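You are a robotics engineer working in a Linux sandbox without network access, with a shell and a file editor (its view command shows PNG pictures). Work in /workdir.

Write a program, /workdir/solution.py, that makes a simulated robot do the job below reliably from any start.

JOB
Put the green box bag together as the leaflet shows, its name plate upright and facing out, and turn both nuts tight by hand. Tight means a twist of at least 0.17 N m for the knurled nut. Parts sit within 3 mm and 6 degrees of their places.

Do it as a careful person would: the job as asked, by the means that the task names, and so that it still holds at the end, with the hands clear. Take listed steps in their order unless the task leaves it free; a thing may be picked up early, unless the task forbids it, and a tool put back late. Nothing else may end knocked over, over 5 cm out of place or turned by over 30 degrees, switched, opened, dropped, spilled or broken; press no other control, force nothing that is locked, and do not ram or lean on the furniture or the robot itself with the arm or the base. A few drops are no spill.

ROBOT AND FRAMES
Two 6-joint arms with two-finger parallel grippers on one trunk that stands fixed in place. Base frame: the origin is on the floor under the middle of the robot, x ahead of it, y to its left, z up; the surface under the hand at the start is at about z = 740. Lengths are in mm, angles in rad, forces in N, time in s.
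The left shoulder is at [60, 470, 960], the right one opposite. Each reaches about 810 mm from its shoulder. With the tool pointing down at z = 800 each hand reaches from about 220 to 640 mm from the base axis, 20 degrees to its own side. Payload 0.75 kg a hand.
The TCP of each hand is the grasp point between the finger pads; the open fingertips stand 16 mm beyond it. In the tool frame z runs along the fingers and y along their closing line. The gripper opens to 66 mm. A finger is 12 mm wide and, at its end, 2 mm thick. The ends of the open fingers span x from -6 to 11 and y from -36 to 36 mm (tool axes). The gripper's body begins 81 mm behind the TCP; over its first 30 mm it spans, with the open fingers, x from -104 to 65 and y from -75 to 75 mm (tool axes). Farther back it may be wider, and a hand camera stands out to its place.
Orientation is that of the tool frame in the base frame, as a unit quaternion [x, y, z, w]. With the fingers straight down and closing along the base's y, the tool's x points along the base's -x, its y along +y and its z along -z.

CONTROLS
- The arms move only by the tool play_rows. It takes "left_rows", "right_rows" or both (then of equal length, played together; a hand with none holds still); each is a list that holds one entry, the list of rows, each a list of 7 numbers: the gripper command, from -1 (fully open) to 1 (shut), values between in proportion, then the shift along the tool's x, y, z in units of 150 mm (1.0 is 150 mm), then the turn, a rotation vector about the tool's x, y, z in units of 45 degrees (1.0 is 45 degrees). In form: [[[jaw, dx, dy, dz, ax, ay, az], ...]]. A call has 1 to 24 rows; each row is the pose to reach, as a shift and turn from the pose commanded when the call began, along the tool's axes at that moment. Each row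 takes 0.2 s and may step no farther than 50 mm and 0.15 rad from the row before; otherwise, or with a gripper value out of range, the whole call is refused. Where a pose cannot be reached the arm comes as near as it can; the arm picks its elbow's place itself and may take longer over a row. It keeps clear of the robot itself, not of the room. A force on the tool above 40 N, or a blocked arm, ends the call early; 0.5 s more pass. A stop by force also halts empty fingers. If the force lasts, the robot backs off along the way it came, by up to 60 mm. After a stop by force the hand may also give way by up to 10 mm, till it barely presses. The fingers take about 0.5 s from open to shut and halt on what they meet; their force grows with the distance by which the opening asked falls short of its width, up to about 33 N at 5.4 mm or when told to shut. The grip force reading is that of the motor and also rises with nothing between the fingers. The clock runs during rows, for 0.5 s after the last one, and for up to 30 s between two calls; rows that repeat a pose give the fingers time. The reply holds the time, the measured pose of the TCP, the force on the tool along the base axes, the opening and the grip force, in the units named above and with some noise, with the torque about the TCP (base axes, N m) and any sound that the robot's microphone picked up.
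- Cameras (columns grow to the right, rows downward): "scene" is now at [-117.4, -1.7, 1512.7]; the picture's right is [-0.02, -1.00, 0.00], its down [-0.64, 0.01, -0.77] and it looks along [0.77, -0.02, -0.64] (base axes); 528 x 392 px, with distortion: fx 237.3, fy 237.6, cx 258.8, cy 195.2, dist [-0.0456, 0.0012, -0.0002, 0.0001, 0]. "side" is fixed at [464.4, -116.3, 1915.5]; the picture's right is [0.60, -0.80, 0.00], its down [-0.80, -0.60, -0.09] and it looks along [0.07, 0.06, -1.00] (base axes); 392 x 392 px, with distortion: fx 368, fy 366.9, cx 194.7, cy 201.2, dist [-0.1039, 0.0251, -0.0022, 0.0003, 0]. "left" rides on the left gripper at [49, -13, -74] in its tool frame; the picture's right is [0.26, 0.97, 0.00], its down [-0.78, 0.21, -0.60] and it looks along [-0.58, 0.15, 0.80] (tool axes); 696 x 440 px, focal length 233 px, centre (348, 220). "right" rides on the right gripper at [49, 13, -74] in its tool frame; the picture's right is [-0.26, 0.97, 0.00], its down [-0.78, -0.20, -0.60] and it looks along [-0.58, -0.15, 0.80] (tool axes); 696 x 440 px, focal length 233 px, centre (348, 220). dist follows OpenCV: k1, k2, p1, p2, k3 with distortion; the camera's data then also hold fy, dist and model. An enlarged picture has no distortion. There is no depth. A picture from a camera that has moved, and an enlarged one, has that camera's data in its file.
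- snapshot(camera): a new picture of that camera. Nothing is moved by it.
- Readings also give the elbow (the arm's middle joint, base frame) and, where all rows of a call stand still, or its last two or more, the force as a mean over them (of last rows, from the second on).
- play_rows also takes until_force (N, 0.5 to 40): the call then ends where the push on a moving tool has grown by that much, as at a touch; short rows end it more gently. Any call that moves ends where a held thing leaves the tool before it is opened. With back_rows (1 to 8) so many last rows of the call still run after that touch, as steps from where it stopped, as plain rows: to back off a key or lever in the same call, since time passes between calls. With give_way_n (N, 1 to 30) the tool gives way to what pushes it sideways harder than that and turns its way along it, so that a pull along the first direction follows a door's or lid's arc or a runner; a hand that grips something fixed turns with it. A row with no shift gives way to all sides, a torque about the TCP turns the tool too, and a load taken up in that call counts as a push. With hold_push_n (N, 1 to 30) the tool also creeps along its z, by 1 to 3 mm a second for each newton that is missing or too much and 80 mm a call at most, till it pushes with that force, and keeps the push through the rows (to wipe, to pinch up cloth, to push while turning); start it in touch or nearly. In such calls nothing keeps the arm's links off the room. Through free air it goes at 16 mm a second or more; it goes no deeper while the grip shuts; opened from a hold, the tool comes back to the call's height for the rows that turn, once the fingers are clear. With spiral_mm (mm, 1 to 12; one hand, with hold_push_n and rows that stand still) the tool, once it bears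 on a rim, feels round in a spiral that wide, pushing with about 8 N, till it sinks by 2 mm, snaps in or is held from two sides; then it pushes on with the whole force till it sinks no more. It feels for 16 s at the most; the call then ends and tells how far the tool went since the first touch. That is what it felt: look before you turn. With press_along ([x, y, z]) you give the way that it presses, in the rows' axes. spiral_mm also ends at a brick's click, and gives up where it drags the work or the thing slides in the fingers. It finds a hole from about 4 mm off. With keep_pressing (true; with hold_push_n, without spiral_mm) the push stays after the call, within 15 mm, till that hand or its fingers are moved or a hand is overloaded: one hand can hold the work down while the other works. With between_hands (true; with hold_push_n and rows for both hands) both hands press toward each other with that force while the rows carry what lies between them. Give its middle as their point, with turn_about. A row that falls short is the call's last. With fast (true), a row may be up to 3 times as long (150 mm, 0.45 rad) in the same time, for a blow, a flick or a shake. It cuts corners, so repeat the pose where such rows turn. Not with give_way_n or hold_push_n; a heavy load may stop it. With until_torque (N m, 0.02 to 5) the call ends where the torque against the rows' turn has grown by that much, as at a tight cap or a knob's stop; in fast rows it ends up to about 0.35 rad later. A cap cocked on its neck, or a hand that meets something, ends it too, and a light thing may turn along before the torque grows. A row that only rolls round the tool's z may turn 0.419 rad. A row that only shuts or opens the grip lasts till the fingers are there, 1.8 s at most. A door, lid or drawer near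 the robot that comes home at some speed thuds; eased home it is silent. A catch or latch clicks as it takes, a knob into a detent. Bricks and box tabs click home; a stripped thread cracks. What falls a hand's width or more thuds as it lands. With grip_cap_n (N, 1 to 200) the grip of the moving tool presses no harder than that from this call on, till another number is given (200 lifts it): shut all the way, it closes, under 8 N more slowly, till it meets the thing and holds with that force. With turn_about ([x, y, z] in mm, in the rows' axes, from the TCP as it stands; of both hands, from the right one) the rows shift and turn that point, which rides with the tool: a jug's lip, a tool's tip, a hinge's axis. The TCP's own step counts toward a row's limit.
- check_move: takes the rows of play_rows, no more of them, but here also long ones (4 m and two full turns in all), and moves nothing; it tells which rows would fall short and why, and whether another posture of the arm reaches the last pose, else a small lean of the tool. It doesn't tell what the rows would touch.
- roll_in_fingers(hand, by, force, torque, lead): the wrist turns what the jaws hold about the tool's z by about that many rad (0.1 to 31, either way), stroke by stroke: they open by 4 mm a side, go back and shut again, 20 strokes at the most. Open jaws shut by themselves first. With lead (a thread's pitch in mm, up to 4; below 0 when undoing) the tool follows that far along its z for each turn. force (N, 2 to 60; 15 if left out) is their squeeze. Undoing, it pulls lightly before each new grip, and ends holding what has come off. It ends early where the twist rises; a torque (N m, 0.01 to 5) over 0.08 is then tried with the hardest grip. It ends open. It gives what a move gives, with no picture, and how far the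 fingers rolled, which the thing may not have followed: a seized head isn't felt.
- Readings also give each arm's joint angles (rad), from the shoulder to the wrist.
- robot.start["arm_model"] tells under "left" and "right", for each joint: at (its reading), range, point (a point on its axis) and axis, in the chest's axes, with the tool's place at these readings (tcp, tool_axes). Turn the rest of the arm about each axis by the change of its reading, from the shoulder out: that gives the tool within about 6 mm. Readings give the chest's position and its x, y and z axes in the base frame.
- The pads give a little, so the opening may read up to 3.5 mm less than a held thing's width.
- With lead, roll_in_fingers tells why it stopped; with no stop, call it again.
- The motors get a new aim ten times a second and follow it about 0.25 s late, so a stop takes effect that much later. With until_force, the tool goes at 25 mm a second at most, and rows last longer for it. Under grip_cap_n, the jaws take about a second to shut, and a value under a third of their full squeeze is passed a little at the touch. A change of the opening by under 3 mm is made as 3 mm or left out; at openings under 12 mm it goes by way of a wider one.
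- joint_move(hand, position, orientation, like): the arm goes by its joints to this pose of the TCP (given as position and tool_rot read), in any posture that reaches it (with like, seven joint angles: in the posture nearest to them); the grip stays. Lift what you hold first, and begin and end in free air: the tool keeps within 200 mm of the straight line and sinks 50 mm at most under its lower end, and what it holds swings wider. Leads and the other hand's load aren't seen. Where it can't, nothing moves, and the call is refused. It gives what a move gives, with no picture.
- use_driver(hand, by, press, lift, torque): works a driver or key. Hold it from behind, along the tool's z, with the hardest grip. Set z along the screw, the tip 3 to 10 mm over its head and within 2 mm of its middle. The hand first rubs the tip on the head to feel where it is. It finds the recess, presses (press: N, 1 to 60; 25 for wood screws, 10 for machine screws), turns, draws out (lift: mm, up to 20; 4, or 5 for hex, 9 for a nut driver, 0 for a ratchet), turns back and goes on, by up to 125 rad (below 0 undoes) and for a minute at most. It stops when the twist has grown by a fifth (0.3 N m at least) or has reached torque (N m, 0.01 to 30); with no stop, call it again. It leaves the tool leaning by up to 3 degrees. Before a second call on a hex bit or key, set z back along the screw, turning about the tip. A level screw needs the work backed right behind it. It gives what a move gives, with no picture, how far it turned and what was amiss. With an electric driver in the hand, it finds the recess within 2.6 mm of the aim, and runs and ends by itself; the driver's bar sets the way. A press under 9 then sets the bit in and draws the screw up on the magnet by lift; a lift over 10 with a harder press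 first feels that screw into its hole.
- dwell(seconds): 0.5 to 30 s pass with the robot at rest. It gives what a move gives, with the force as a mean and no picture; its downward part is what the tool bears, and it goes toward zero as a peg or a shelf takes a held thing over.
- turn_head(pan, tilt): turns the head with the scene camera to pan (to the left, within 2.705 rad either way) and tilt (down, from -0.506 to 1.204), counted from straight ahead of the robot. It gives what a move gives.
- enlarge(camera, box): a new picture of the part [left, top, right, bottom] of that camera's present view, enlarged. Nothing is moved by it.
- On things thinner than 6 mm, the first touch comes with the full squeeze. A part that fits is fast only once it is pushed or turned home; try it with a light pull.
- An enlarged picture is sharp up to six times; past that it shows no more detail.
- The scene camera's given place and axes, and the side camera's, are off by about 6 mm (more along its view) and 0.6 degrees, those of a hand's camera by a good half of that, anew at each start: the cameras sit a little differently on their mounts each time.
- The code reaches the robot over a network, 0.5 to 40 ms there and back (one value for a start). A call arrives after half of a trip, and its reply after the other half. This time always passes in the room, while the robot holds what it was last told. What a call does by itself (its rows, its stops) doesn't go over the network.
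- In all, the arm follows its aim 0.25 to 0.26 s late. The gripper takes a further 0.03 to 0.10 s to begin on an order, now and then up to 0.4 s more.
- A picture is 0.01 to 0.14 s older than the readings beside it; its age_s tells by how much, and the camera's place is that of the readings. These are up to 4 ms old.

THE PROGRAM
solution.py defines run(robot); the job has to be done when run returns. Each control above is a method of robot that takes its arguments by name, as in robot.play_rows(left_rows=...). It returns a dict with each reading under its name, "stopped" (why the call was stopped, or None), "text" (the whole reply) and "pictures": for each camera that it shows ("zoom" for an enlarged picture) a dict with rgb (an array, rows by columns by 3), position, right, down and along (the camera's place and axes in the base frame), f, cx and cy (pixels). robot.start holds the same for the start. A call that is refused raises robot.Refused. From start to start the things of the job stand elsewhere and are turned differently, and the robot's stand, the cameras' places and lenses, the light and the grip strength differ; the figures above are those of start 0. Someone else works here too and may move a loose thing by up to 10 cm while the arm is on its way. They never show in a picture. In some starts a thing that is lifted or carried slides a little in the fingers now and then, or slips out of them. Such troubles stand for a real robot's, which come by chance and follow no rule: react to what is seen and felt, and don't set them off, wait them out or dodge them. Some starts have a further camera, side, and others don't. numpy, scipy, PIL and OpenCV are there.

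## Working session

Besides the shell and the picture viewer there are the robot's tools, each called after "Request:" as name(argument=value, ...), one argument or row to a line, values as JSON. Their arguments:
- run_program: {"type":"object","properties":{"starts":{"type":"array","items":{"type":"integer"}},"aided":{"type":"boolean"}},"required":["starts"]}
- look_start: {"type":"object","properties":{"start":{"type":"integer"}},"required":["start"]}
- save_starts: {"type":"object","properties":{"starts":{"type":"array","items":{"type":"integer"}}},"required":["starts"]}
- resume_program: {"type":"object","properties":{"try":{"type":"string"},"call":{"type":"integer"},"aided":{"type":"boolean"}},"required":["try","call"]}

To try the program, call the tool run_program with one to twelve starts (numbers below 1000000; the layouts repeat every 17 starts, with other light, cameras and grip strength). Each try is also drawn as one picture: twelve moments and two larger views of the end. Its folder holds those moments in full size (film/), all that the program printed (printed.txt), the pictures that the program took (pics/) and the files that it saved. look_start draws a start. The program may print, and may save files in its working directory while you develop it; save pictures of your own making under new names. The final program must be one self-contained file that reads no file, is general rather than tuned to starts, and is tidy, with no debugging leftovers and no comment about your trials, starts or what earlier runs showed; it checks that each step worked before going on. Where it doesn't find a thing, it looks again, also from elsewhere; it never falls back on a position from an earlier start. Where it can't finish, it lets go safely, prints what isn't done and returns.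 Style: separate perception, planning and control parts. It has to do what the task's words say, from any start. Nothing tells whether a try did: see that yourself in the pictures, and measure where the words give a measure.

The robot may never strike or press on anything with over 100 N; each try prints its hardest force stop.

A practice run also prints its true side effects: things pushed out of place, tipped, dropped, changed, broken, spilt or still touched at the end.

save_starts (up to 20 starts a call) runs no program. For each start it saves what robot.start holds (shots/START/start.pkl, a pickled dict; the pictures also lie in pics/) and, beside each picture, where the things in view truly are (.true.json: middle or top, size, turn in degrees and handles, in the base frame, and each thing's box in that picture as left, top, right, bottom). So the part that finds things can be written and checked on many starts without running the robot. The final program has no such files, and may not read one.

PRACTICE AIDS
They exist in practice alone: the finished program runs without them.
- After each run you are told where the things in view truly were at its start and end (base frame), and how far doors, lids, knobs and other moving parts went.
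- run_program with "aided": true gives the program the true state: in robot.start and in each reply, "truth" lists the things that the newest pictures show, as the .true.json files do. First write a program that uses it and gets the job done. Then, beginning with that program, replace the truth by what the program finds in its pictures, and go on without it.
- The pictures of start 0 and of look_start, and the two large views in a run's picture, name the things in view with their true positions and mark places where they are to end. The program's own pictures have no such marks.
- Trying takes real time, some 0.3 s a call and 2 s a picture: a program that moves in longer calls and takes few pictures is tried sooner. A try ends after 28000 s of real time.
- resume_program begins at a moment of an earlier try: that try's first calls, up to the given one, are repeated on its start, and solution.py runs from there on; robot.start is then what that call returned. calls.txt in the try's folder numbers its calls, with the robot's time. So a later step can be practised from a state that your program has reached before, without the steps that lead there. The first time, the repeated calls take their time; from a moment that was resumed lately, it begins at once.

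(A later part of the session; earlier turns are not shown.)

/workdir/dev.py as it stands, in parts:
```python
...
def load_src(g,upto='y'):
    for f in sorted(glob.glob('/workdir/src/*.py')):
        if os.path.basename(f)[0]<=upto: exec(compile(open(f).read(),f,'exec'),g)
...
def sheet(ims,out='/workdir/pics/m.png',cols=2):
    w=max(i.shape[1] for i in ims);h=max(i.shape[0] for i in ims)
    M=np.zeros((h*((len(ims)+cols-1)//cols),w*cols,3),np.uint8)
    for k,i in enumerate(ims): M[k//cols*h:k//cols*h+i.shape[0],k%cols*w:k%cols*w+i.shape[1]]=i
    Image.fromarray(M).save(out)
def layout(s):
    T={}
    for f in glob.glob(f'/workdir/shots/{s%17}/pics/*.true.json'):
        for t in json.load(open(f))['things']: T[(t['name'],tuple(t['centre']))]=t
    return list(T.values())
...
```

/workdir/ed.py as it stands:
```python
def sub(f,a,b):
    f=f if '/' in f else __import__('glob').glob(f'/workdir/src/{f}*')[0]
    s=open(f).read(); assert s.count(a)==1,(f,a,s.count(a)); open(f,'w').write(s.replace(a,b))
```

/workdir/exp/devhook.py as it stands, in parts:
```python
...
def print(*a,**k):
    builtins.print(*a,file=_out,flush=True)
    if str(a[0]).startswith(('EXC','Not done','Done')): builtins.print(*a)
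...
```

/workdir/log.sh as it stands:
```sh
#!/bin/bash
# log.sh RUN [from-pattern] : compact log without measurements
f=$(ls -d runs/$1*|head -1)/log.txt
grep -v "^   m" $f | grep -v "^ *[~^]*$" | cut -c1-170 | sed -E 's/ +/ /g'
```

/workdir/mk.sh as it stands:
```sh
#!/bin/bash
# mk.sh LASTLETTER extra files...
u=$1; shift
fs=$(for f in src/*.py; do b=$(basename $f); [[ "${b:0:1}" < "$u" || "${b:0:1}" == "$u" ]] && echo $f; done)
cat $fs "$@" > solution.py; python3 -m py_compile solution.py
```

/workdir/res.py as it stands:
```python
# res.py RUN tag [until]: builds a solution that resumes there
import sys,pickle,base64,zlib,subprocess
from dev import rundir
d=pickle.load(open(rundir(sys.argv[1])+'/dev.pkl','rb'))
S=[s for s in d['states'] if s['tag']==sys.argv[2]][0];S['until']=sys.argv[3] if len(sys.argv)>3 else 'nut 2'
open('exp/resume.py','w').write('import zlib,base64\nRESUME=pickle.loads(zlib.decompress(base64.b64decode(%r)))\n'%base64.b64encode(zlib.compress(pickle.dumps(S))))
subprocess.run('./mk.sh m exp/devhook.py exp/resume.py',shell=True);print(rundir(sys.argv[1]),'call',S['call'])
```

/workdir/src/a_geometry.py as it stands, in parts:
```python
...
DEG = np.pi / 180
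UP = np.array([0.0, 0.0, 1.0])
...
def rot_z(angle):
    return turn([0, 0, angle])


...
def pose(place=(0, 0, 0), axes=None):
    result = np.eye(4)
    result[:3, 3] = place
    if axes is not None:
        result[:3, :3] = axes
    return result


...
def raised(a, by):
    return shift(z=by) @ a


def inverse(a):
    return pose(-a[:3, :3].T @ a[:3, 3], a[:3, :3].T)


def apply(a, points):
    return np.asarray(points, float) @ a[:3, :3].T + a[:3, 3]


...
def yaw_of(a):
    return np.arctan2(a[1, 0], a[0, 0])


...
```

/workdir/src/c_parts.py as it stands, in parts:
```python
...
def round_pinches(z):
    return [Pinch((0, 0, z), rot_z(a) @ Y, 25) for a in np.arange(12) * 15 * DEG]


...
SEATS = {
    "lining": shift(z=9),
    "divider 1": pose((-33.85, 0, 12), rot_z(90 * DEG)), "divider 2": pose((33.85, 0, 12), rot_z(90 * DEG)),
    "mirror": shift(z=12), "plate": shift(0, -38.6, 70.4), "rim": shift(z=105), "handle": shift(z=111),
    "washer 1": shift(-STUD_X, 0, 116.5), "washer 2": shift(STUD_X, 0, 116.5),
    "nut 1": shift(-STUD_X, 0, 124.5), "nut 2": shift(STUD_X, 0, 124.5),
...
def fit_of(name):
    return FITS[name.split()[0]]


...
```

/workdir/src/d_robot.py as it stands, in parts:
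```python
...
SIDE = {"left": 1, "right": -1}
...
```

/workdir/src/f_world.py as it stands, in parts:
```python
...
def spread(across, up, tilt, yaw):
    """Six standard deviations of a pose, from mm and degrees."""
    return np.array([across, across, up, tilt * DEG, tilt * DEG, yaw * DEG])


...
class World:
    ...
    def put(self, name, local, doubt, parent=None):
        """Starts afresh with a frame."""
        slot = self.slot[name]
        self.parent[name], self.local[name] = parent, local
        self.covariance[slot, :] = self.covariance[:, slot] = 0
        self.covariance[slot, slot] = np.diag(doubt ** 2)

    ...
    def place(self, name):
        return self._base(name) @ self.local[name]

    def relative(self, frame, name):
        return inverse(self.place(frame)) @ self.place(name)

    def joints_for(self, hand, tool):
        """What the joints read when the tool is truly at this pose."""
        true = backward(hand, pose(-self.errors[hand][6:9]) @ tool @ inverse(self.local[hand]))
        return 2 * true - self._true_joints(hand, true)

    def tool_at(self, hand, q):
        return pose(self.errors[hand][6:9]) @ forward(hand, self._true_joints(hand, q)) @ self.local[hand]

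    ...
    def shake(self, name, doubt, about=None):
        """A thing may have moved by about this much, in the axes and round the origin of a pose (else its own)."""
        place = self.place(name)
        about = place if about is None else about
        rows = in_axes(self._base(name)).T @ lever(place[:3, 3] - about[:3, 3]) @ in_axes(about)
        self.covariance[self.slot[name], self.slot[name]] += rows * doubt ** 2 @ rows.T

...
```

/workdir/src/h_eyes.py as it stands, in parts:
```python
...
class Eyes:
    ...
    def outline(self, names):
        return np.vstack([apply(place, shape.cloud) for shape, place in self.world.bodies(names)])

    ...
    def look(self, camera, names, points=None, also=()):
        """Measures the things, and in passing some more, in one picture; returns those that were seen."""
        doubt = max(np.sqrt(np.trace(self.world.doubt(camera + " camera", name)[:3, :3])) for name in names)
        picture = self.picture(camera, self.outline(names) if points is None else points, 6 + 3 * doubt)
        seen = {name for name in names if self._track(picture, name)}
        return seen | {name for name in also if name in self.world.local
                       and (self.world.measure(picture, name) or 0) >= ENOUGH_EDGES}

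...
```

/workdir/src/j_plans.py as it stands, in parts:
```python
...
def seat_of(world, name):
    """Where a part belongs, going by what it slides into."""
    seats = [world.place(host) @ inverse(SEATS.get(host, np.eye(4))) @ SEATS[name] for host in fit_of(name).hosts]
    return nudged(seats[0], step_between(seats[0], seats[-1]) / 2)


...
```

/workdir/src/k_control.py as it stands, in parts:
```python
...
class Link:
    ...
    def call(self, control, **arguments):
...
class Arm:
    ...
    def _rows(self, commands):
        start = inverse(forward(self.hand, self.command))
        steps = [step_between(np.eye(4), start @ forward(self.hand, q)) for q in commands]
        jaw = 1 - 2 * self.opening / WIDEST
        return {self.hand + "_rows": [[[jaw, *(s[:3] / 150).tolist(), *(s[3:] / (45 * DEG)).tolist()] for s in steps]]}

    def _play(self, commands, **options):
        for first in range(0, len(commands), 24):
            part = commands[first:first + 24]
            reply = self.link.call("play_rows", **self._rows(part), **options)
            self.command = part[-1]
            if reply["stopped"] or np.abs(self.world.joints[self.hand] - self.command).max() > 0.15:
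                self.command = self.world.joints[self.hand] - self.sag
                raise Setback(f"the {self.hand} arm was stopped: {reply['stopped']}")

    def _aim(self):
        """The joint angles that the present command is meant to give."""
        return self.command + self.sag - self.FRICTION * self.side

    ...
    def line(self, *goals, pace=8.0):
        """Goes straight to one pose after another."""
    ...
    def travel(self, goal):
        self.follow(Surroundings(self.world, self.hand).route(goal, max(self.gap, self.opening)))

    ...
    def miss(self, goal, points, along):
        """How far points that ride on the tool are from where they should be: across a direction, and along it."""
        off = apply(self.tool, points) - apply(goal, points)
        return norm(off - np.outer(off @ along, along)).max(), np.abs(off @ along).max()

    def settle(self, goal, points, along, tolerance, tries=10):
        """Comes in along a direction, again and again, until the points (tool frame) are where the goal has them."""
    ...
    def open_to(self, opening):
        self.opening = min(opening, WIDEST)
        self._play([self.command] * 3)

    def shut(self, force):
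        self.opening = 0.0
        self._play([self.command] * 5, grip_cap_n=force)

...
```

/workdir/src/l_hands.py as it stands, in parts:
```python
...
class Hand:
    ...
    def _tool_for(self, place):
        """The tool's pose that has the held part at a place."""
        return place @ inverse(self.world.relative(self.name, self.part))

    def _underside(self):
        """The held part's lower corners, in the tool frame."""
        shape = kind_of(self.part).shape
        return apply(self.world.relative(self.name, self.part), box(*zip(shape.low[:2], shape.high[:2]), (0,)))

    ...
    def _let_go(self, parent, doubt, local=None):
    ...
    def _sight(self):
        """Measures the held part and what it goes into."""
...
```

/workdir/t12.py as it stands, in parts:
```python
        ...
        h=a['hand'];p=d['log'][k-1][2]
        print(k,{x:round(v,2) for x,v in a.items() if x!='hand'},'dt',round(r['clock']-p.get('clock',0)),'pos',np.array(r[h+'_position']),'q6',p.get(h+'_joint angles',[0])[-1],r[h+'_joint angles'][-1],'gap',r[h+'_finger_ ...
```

```bash
cd /workdir && python3 - <<'E'
from ed import sub
sub('c','dome = [(12.3 * np.cos(a), 12.2 + 10.5 * np.sin(a))','dome = [(12.5 * np.cos(a), 12 + 10.8 * np.sin(a))')
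sub('c','round_pinches(7.5)','round_pinches(9)')
E
cat > exp/nut1.py <<'E'

def roll(arm, angle, sink=0.0, step=0.14, **options):
    aim = arm._aim()
    change = arm.world.joints_for(arm.hand, raised(arm.world.tool_at(arm.hand, aim), -sink)) - arm.world.joints_for(arm.hand, arm.world.tool_at(arm.hand, aim))
    change[5] -= SIDE[arm.hand] * angle
    count = int(np.ceil(abs(angle) / step))
    commands = [arm.command + change * (k + 1) / count for k in range(count)]
    reply = arm.link.call("play_rows", **arm._rows(commands), **options)
    q = arm.world.joints[arm.hand]
    print(f"roll {angle:.2f} q6 {q[5]:.3f} q-c {((q-commands[-1])*1000).round()} Mz {reply[arm.hand+'_moment'][2]} F {reply[arm.hand+'_ft_force']} z {reply[arm.hand+'_position']} gap {arm.gap} {reply['stopped']}")
    arm.command = q if reply["stopped"] else commands[-1]
    return reply
def screw_on(self, turned):
    world, arm, part = self.world, self.arm, self.part
    side = SIDE[self.name]
    def tool(height):
        return self._tool_for(raised(seat_of(world, part), height) @ turned)
    entry = fit_of(part).entry
    q = world.joints_for(self.name, tool(0))
    turned = pose(axes=rot_z(side * (side * 2.8 - q[5]))) @ turned
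    print('q6', world.joints_for(self.name, tool(0)))
    arm.travel(tool(entry + 20))
    self._sight()
    for _ in range(3):
        arm.settle(tool(entry + 3), self._underside(), -UP, 0.5)
        self._sight()
        if arm.miss(tool(entry + 3), self._underside(), -UP)[0] < 0.8:
            break
    arm.line(tool(entry - 4), pace=1.5)
    def where(): return apply(inverse(seat_of(world, part)), world.place(part)[:3, 3])
    print("nut at", where())
    for stroke in range(8):
        stop = roll(arm, 2.8, 0.7, until_torque=0.08)["stopped"] or roll(arm, 2.8, 0.7, until_torque=0.08)["stopped"]
        if stroke == 0:
            print("nut at", where())
            self._sight()
            print("nut seen at", where())
        if stop: break
        arm.open_to(34)
        if stroke == 0:
            world.put(part, raised(SEATS[part], where()[2]), spread(.3, 1, .3, .1), "bag")
        else:
            world.put(part, raised(SEATS[part], where()[2] - 1.3), spread(.3, 1, .3, .1), "bag")
        world.shake("bag", spread(1.5, 0, 0, 0.7))
        roll(arm, -2.8, step=0.41); roll(arm, -2.8, step=0.41)
        print(self.eyes.look(self.name, [part, "bag"], self.eyes.outline([part])), self.eyes.look("scene", ["bag", part]))
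        print("nut seen at", where(), "in hand", world.relative(self.name, part)[:3, 3], "bag", world.place("bag")[:3, 3], yaw_of(world.place("bag")) / DEG)
        arm.shut(15)
    def bag():
        world.shake("bag", spread(1.5, 0, 0, 1))
        self.eyes.look("scene", ["bag"])
        print("bag", world.place("bag")[:3, 3], yaw_of(world.place("bag")) / DEG)
    bag()
    c = arm.command; arm.command = c
    arm._play([c - arm.sag * [1, 1, 1, 1, 1, 0] * 0.6] * 2)
    print("raised", self.link.last[self.name + "_position"], self.link.last[self.name + "_ft_force"])
    arm.open_to(34)
    print("open", self.link.last[self.name + "_position"], self.link.last[self.name + "_ft_force"])
    back = arm.command[5] * side - 2.0
    if back < 0: roll(arm, max(back, -2.8), step=0.41)
    print(self.eyes.look(self.name, [part, "bag"], self.eyes.outline([part])))
    print("nut seen at", where(), "in hand", world.relative(self.name, part)[:3, 3])
    arm.shut(200)
    y0 = yaw_of(world.place("bag"))
    for k in range(30):
        roll(arm, 0.05)
        if k % 3 == 2:
            bag()
            if abs(yaw_of(world.place("bag")) - y0) > 8 * DEG: break
    self._let_go("bag", spread(0.3, 3.0, 0.4, 0.1), SEATS[part])
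Hand.screw_on = screw_on
E
sed -i "s#'./mk.sh m exp/devhook.py exp/resume.py'#'./mk.sh m '+' '.join(sys.argv[4:])+' exp/devhook.py exp/resume.py'#" res.py; python3 res.py 019 "nut 1" "nut 1" exp/nut1.py
```

```text
/workdir/runs/019_start5 call 425
```

Request:
resume_program(
  try="019_start5",
  call=425,
)

```text
start 5: the program ran to its end; ended at 985 s after 98 calls; force stops 0; side effects: none; picture: runs/021_start5/film.png
truly, at the start (base frame, mm): bag lining middle [608.0, 251.0, 788.0], turned 93.0 degrees; divider middle [469.0, 488.0, 791.0], turned -82.0 degrees; divider middle [478.0, 421.0, 791.0], turned -82.0 degrees; mirror panel middle [488.0, 350.0, 790.0], turned -82.0 degrees; name plate middle [497.0, 282.0, 762.0], turned -82.0 degrees; bag rim middle [485.0, -254.0, 757.0], turned -107.0 degrees; bag handle middle [618.0, -158.0, 776.0], turned -79.0 degrees; leather washer middle [685.0, -225.0, 744.0], turned -77.0 degrees; leather washer middle [557.0, -4.0, 744.0], turned -163.0 degrees; knurled nut middle [481.0, 215.0, 751.0], turned 162.0 degrees; knurled nut middle [328.0, 242.0, 751.0], turned -159.0 degrees; box bag middle [466.0, 50.0, 807.0], turned -90.0 degrees; panel holder middle [483.0, 387.0, 752.0], turned -82.0 degrees
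truly, at the end (base frame, mm): bag lining middle [254.0, 18.0, 797.0], turned -98.0 degrees; divider middle [259.0, 52.0, 798.0], turned -8.0 degrees; divider middle [250.0, -16.0, 798.0], turned -8.0 degrees; mirror panel middle [254.0, 18.0, 797.0], turned -98.0 degrees; name plate middle [216.0, 24.0, 826.0], turned -98.0 degrees; bag rim middle [253.0, 19.0, 848.0], turned 82.0 degrees; bag handle middle [253.0, 18.0, 887.0], turned 82.0 degrees; leather washer middle [240.0, -75.0, 861.0], turned 67.0 degrees; leather washer middle [266.0, 113.0, 861.0], turned 82.0 degrees; knurled nut middle [481.0, 215.0, 751.0], turned 162.0 degrees; knurled nut middle [267.0, 113.0, 876.0], turned -54.0 degrees
```

```bash
cd /workdir; ./log.sh 021 | cut -c1-170
```

```text
 settle c430-434 0s True miss [0.81 0.3 ] sag [ 1. 16. 4. -0. 1. 3.]
 take c425-439 1s nut 1 left lean 0 gap 22.4 off [ 0.03 0.09 -1.13 -0.28 0.38 0.03]
q6 [1.05 0.33 1.74 0. 1.09 2.81]
 settle c443-447 0s True miss [0.57 0.46] sag [ 0. 17. 5. -3. -0. 2.]
nut at [ 0.86 -0.21 7.78]
roll 2.80 q6 0.005 q-c [-2. 2. -7. -1. 7. 7.] Mz 0.03 F [1.0, -1.6, 7.3] z [266.2, 109.6, 889.4] gap 22.4 None
roll 2.80 q6 -2.801 q-c [-2. -0. -4. 0. 8. 1.] Mz 0.02 F [-0.4, 0.7, 13.0] z [265.3, 110.4, 888.7] gap 22.4 None
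nut at [0.68 0.01 6.44]
nut seen at [0.62 0.02 6.63]
roll -2.80 q6 -0.014 q-c [ -1. 7. 1. 0. 2. -12.] Mz 0.02 F [-0.2, 0.2, 0.8] z [264.6, 111.3, 884.5] gap 34.2 None
roll -2.80 q6 2.791 q-c [-2. 8. 3. -1. 0. -7.] Mz 0.02 F [1.2, -0.7, 1.9] z [264.9, 111.6, 883.8] gap 34.2 None
{'nut 1'} {'bag'}
nut seen at [0.11 0.04 6.88] in hand [ 1.62 -0.56 13.1 ] bag [264.45 7.76 740.12] -88.38885065197942
roll 2.80 q6 0.007 q-c [ 2. 9. 0. -3. 4. 9.] Mz 0.04 F [1.9, -2.8, 1.7] z [264.0, 111.2, 883.1] gap 22.4 None
roll 2.80 q6 -2.796 q-c [-0. 7. 3. -1. 6. 7.] Mz 0.04 F [-0.8, 2.8, 5.4] z [263.7, 112.4, 882.5] gap 22.4 None
roll -2.80 q6 -0.016 q-c [ 0. 7. 3. -0. 2. -13.] Mz -0.04 F [-0.1, -0.4, 0.9] z [263.8, 111.6, 882.4] gap 33.6 None
roll -2.80 q6 2.787 q-c [ -0. 10. 4. -0. 5. -10.] Mz -0.02 F [0.2, 1.2, 1.1] z [263.5, 112.4, 881.3] gap 33.6 None
{'nut 1'} {'bag'}
nut seen at [ 0.12 -0.01 5.97] in hand [ 1.15 -1.14 11.43] bag [264.43 9.25 740.12] -87.8918956893798
roll 2.80 q6 0.009 q-c [-2. 10. 3. -1. 4. 12.] Mz 0.01 F [-0.5, 2.3, 2.7] z [264.4, 112.4, 880.8] gap 22.4 None
roll 2.80 q6 -2.794 q-c [-6. 8. 3. -7. 6. 9.] Mz 0.03 F [-0.1, 2.8, 0.4] z [266.8, 114.1, 880.8] gap 22.4 None
roll -2.80 q6 -0.005 q-c [-2. 10. 2. -3. 3. -2.] Mz 0.0 F [0.3, 0.7, 1.4] z [264.8, 112.3, 880.1] gap 33.6 None
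roll -2.80 q6 2.789 q-c [-1. 10. 3. -1. 4. -8.] Mz 0.02 F [-0.3, 1.0, 0.4] z [263.9, 112.1, 880.1] gap 33.6 None
{'nut 1'} {'bag'}
nut seen at [0.07 0.08 4.95] in hand [-0.82 -3.65 11.25] bag [265.03 11.19 740.12] -88.9924880968331
roll 2.80 q6 0.010 q-c [-7. 8. 4. -7. 5. 13.] Mz 0.05 F [-1.2, 5.2, 6.8] z [267.0, 114.5, 880.0] gap 22.4 None
roll 2.80 q6 -2.794 q-c [-8. 7. 0. -5. 2. 9.] Mz 0.01 F [2.5, 0.7, 4.1] z [268.0, 112.9, 880.3] gap 22.4 None
roll -2.80 q6 -0.014 q-c [ -1. 7. 0. -1. 2. -11.] Mz -0.01 F [1.2, -1.1, 1.4] z [264.9, 111.2, 880.3] gap 34.6 None
roll -2.80 q6 2.794 q-c [ 1. 8. 4. -3. 0. -3.] Mz 0.0 F [0.3, -2.4, 0.9] z [263.8, 111.7, 878.9] gap 34.6 None
{'nut 1'} {'bag'}
nut seen at [ 0.1 -0.03 4.04] in hand [-2.15 -3.07 10.96] bag [264.34 12.11 740.12] -89.03322480364128
roll 2.80 q6 0.005 q-c [-6. 8. 6. -5. 4. 8.] Mz 0.02 F [-0.3, 3.7, 3.9] z [266.2, 114.5, 878.0] gap 24.3 None
roll 2.80 q6 -2.793 q-c [-2. 8. 4. -1. -1. 10.] Mz 0.03 F [0.6, -2.5, 0.5] z [264.7, 111.9, 877.8] gap 24.3 None
roll -2.80 q6 -0.005 q-c [-1. 9. 4. -1. 4. -2.] Mz 0.04 F [0.2, -0.1, 0.0] z [264.3, 112.4, 877.6] gap 34.2 None
roll -2.80 q6 2.791 q-c [-1. 8. 4. -0. 0. -6.] Mz 0.05 F [-0.3, 0.6, 0.6] z [264.2, 112.0, 877.5] gap 34.2 None
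{'nut 1'} {'bag'}
nut seen at [ 0.07 -0.01 3.13] in hand [-1.69 1.21 10.46] bag [262.39 11.24 740.13] -87.89025868966762
roll 2.80 q6 0.007 q-c [-5. 9. 3. -5. 5. 10.] Mz 0.05 F [-0.1, 1.2, 3.1] z [265.9, 113.6, 877.0] gap 23.0 None
roll 2.80 q6 -2.793 q-c [-1. 9. 2. -3. 3. 10.] Mz -0.01 F [-0.9, -0.4, 0.1] z [264.6, 112.0, 876.4] gap 23.0 None
roll -2.80 q6 -0.005 q-c [-1. 9. 3. -3. 1. -2.] Mz -0.01 F [0.3, 0.3, 0.1] z [264.5, 112.2, 875.9] gap 34.2 None
roll -2.80 q6 2.794 q-c [-1. 9. 4. -1. 2. -3.] Mz 0.01 F [-1.0, 0.8, 0.4] z [263.9, 112.4, 875.7] gap 34.2 None
{'nut 1'} {'bag'}
nut seen at [ 0.05 -0. 2.12] in hand [-0.78 -0.34 9.61] bag [263.31 10.92 740.13] -88.19670186481153
roll 2.80 q6 0.005 q-c [-5. 9. 5. -3. 3. 8.] Mz 0.05 F [0.3, 1.4, 3.4] z [265.5, 113.6, 875.0] gap 22.7 None
 STOP 502 play_rows stopped in row 13 (left hand): the torque grew by the amount asked; the commanded pose is now the measured one
roll 2.80 q6 -1.667 q-c [ -4. 8. 4. -5. 3. 1136.] Mz -0.13 F [0.3, 0.4, 0.4] z [265.9, 113.5, 874.8] gap 22.7 stopped in row 13 (left hand): the torque grew b
bag [263.41 10.82 740.12] -88.44832316199873
raised [265.6, 113.5, 874.8] [1.7, -2.6, -1.5]
open [265.8, 113.4, 875.0] [-0.2, 0.0, -0.8]
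roll -2.80 q6 1.154 q-c [-0. 9. 3. 3. 2. 21.] Mz 0.01 F [0.4, -1.6, -1.3] z [265.3, 113.2, 875.4] gap 33.6 None
{'nut 1'}
nut seen at [ 0.07 -0.04 1.97] in hand [ 0.76 -0.08 9.67]
roll 0.05 q6 1.138 q-c [-3. 9. 3. 3. 2. 55.] Mz 0.26 F [1.2, -0.9, -0.1] z [266.3, 114.0, 875.4] gap 24.0 None
roll 0.05 q6 1.082 q-c [-4. 8. 3. 2. 1. 49.] Mz 0.16 F [0.5, -1.2, 0.8] z [266.9, 114.2, 875.5] gap 24.0 None
roll 0.05 q6 1.028 q-c [-4. 8. 3. 1. 1. 45.] Mz 0.19 F [1.1, -1.4, 0.2] z [267.2, 114.4, 875.5] gap 24.0 None
bag [256.22 12.31 740.15] -94.010346314855
roll 0.05 q6 0.983 q-c [-5. 8. 3. 0. 1. 50.] Mz 0.15 F [0.8, -1.3, -0.3] z [267.3, 114.4, 875.6] gap 24.0 None
roll 0.05 q6 0.930 q-c [-5. 8. 3. 0. 1. 47.] Mz 0.16 F [0.8, -1.5, -0.2] z [267.4, 114.4, 875.6] gap 24.0 None
roll 0.05 q6 0.883 q-c [-5. 8. 3. 0. 1. 50.] Mz 0.21 F [1.2, -2.4, 0.2] z [267.4, 114.4, 875.6] gap 24.0 None
bag [249.83 13.14 740.16] -98.3875167580998
 screw_on c439-519 4s 
seen {'nut 1', 'bag'}
== fit c425-523 5s ('nut 1',) t=395 clock 985.4 [-0.07 -0.27 1.49 -0.05 -0.01 0. ]
```

```bash
cd /workdir && python3 - <<'E'
from dev import *
for s in range(17):
    T=layout(s);g=lambda n:[t for t in T if t['name']==n]
    if s==0: print(g('name plate')[0])
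    k=[x for x in g('name plate')[0] if 'turn' in x][0]
    print(s,[ (n[:6],[t[k] for t in g(n)]) for n in ('name plate','panel holder','mirror panel','divider','box bag')])
E
cat t7.py | head -40; cat t9.py
```

```text
{'name': 'name plate', 'centre': [494.0, 171.0, 762.0], 'size': [50.0, 4.0, 32.0], 'yaw': -86.0, 'tilt': 0, 'foot_top_z': [746.0, 778.0], 'box': [302, 197, 331, 212]}
from dev import *
load_src(globals(),'g')
NAME={'bag':'box bag','holder':'panel holder','rest':'bag rim','lining':'bag lining','handle':'bag handle','nut':'knurled nut','washer':'leather washer'}
for s in (2,5,8,13,14,16):
    P=pickle.load(open(rundir(f'009_start{s}')+'/pics.pkl','rb'))
    w=World(Picture('scene',P[0]).given);pics=[Picture('scene',p) for p in P[1:]];out=[];t=time.time()
    for n in ["bag","holder","rest","lining","handle","nut 1","nut 2","washer 1","washer 2"]:
        st=STOCK.get(n,{});g=guesses(Overview(pics,w,w.things()),n,st)
        if not g: out.append(f'{n}: none');continue
        T=g[0][1];w.put(n,T,spread(1,1,1,1))
        for p,o in st.items(): w.put(p,T@o,spread(1,1,1,1))
        tr=[x for x in layout(s) if x['name']==NAME[n.split()[0]]]
        tr=min(tr,key=lambda x:norm(np.array(x['centre'][:2])-T[:2,3])) if tr else dict(centre=[0,0],yaw=0)
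        out.append(f"{n[:4]} {g[0][0]:.2f}/{g[1][0] if len(g)>1 else 0:.2f} {(T[:2,3]-tr['centre'][:2]).round().astype(int)}"+('' if kind_of(n).is_round else f" {wrapped(yaw_of(T)/DEG-tr['yaw'],360 if n in('bag','holder') else 180):.0f}"))
    print(s,round(time.time()-t),' | '.join(out))
# offline planning test on truth layouts
from dev import *
load_src(globals(),'j')
HOME = {hand: backward(hand, pose((200, 620 * side, 1050), pointing_down(0.3 * side))) for hand, side in SIDE.items()}
NAME={'box bag':'bag','panel holder':'holder','rim rest':'rest','bag lining':'lining','bag handle':'handle','knurled nut':'nut','leather washer':'washer'}
def truth_world(s):
    w=World(np.eye(4))
    for h in HANDS: w.read(h,HOME[h],66)
    L=layout(s)
    if s==13: L.append(dict(name='panel holder',centre=[612,208],yaw=-70))
    if s==14: L.append(dict(name='panel holder',centre=[600,373],yaw=-101))
    for t in sorted(L,key=lambda t:-t['centre'][1]):
        n=NAME.get(t['name'])
        if not n: continue
        if n in('nut','washer'): n+=' 1' if n+' 1' not in w.local else ' 2'
        T=pose((t['centre'][0]+4*(n=='bag'),t['centre'][1],TABLE),rot_z(t['yaw']*DEG));w.put(n,T,spread(1,1,1,1))
        for p,o in STOCK.get(n,{}).items(): w.put(p,T@o,spread(1,1,1,1))
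    return w
def d(c): return f"{c.hand[0]}{c.grip.lean/DEG:.0f}:{c.cost:.1f}" if c.hand else 'NONE'
if __name__=='__main__':
  for s in map(int,sys.argv[1:]):
    w=truth_world(s);t=time.time();out=[]
    WORK=pose((300,0,TABLE),rot_z(-90*DEG));bag0=w.place('bag')
    def zone(n,T):
        p=apply(inverse(WORK)@T,kind_of(n).shape.cloud);return bool(((np.abs(p[:,0])<110+55)&(np.abs(p[:,1])<40+55)).any())
    for n in SEATS:
        if n in w.local and zone(n,w.place(n)):
            P=Planner(w,n);w.local['bag']=WORK;c=P.relay(zone);w.local['bag']=bag0
            out.append(f"clear {n} {d(c)}")
            if c.hand: w.local[n]=c.goal
    c=Planner(w,'bag').to_one_of([WORK]);out.append('bag '+d(c));w.local['bag']=WORK
    for n in SEATS:
        if n not in w.local: out.append(n+' ?');continue
        P=Planner(w,n);c=P.to_seat(w.place(n));o=f"{n[:3]} "
        if not c.hand and n[:3] not in('div','mir','pla'):
            r=P.relay();o+=f"R({d(r)} {r.goal[:2,3].astype(int) if r.hand else ''}) "
            if r.hand: c=P.to_seat(r.goal)
        out.append(o+d(c)+(f" h{P.release_height(c.hand,seat_of(w,n)@c.goal@c.grip.tool,c.grip.parting):.0f}" if c.hand else ''))
        w.put(n,SEATS[n],spread(1,1,1,1),'bag')
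    print(s,f'{time.time()-t:.0f}s',' | '.join(out),flush=True)Traceback (most recent call last):
  File "<stdin>", line 5, in <module>
IndexError: list index out of range
```

```bash
cd /workdir && python3 - <<'E'
from dev import *
load_src(globals(),'f')
ims=[]
for s in range(17):
    T=layout(s);g=lambda n:[t for t in T if t['name']==n]
    print(s,[[int(t['yaw']) for t in g(n)] for n in ('name plate','panel holder','mirror panel','divider','box bag')],end=' | ')
    f=f'shots/{s}/pics/000_left.true.json'
    fs=glob.glob(f'shots/{s}/pics/*left.png')[0];J=json.load(open(fs[:-4]+'.true.json'))['things']
    b=[t['box'] for t in J if t['name']=='name plate']
    if b:
        b=b[0];im=np.array(Image.open(fs).convert('RGB'));c=np.array([(b[0]+b[2])//2,(b[1]+b[3])//2])
        im=np.pad(im,((40,40),(40,40),(0,0)))[c[1]+15:c[1]+65,c[0]+5:c[0]+75][::-1,::-1]
        im=cv2.resize(im,None,fx=3,fy=3,interpolation=cv2.INTER_CUBIC);cv2.putText(im,str(s),(4,14),0,.5,(255,255,0),1);ims.append(im)
sheet(ims,cols=6)
E
```

```text
0 [[-86], [-86], [-86], [-86, -86], [-90]] | 1 [[-100], [-100], [-100], [-100, -100], [-90]] | 2 [[-93], [-93], [-93], [-93, -93], [-90]] | 3 [[-83], [-83], [-83], [-83, -83], [-90]] | 4 [[-98], [-98], [-98], [-98, -98], [-90]] | 5 [[-82], [-82], [-82], [-82, -82], [-90]] | 6 [[-101], [-101], [-101], [-101, -101], [-90]] | 7 [[-99], [-99], [-99], [-99, -99], [-90]] | Traceback (most recent call last):
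  File "<stdin>", line 9, in <module>
KeyError: 'box'
```

View /workdir/pics/m.png

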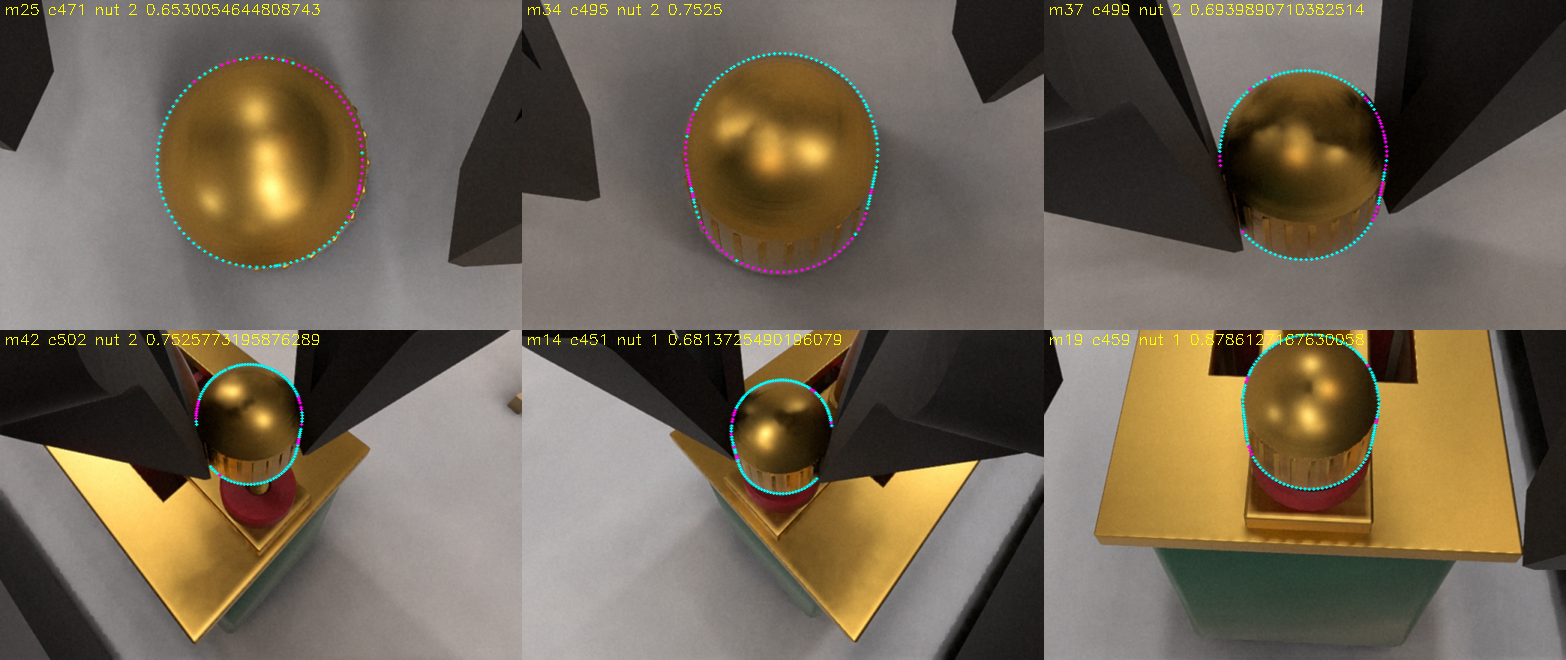

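```bash
cd /workdir && python3 - <<'E'
from dev import *
for s in range(8,17):
    T=layout(s);g=lambda n:[t for t in T if t['name']==n]
    print(s,[[int(t['yaw']) for t in g(n)] for n in ('name plate','panel holder','mirror panel','divider','box bag')])
E
```

```text
8 [[-90], [-90], [-90], [-90, -90], [-90]]
9 [[-86], [-86], [-86], [-86, -86], [-90]]
10 [[-104], [-104], [-104], [-104, -104], [-90]]
11 [[-82], [-82], [-82], [-82, -82], [-90]]
12 [[-75], [-75], [-75], [-75, -75], [-90]]
13 [[-70], [], [-70], [-70, -70], [-90]]
14 [[-101], [], [-101], [-101, -101], [-90]]
15 [[-89], [-89], [-89], [-89, -89], [-90]]
16 [[-75], [-75], [-75], [-75, -75], [-90]]
```

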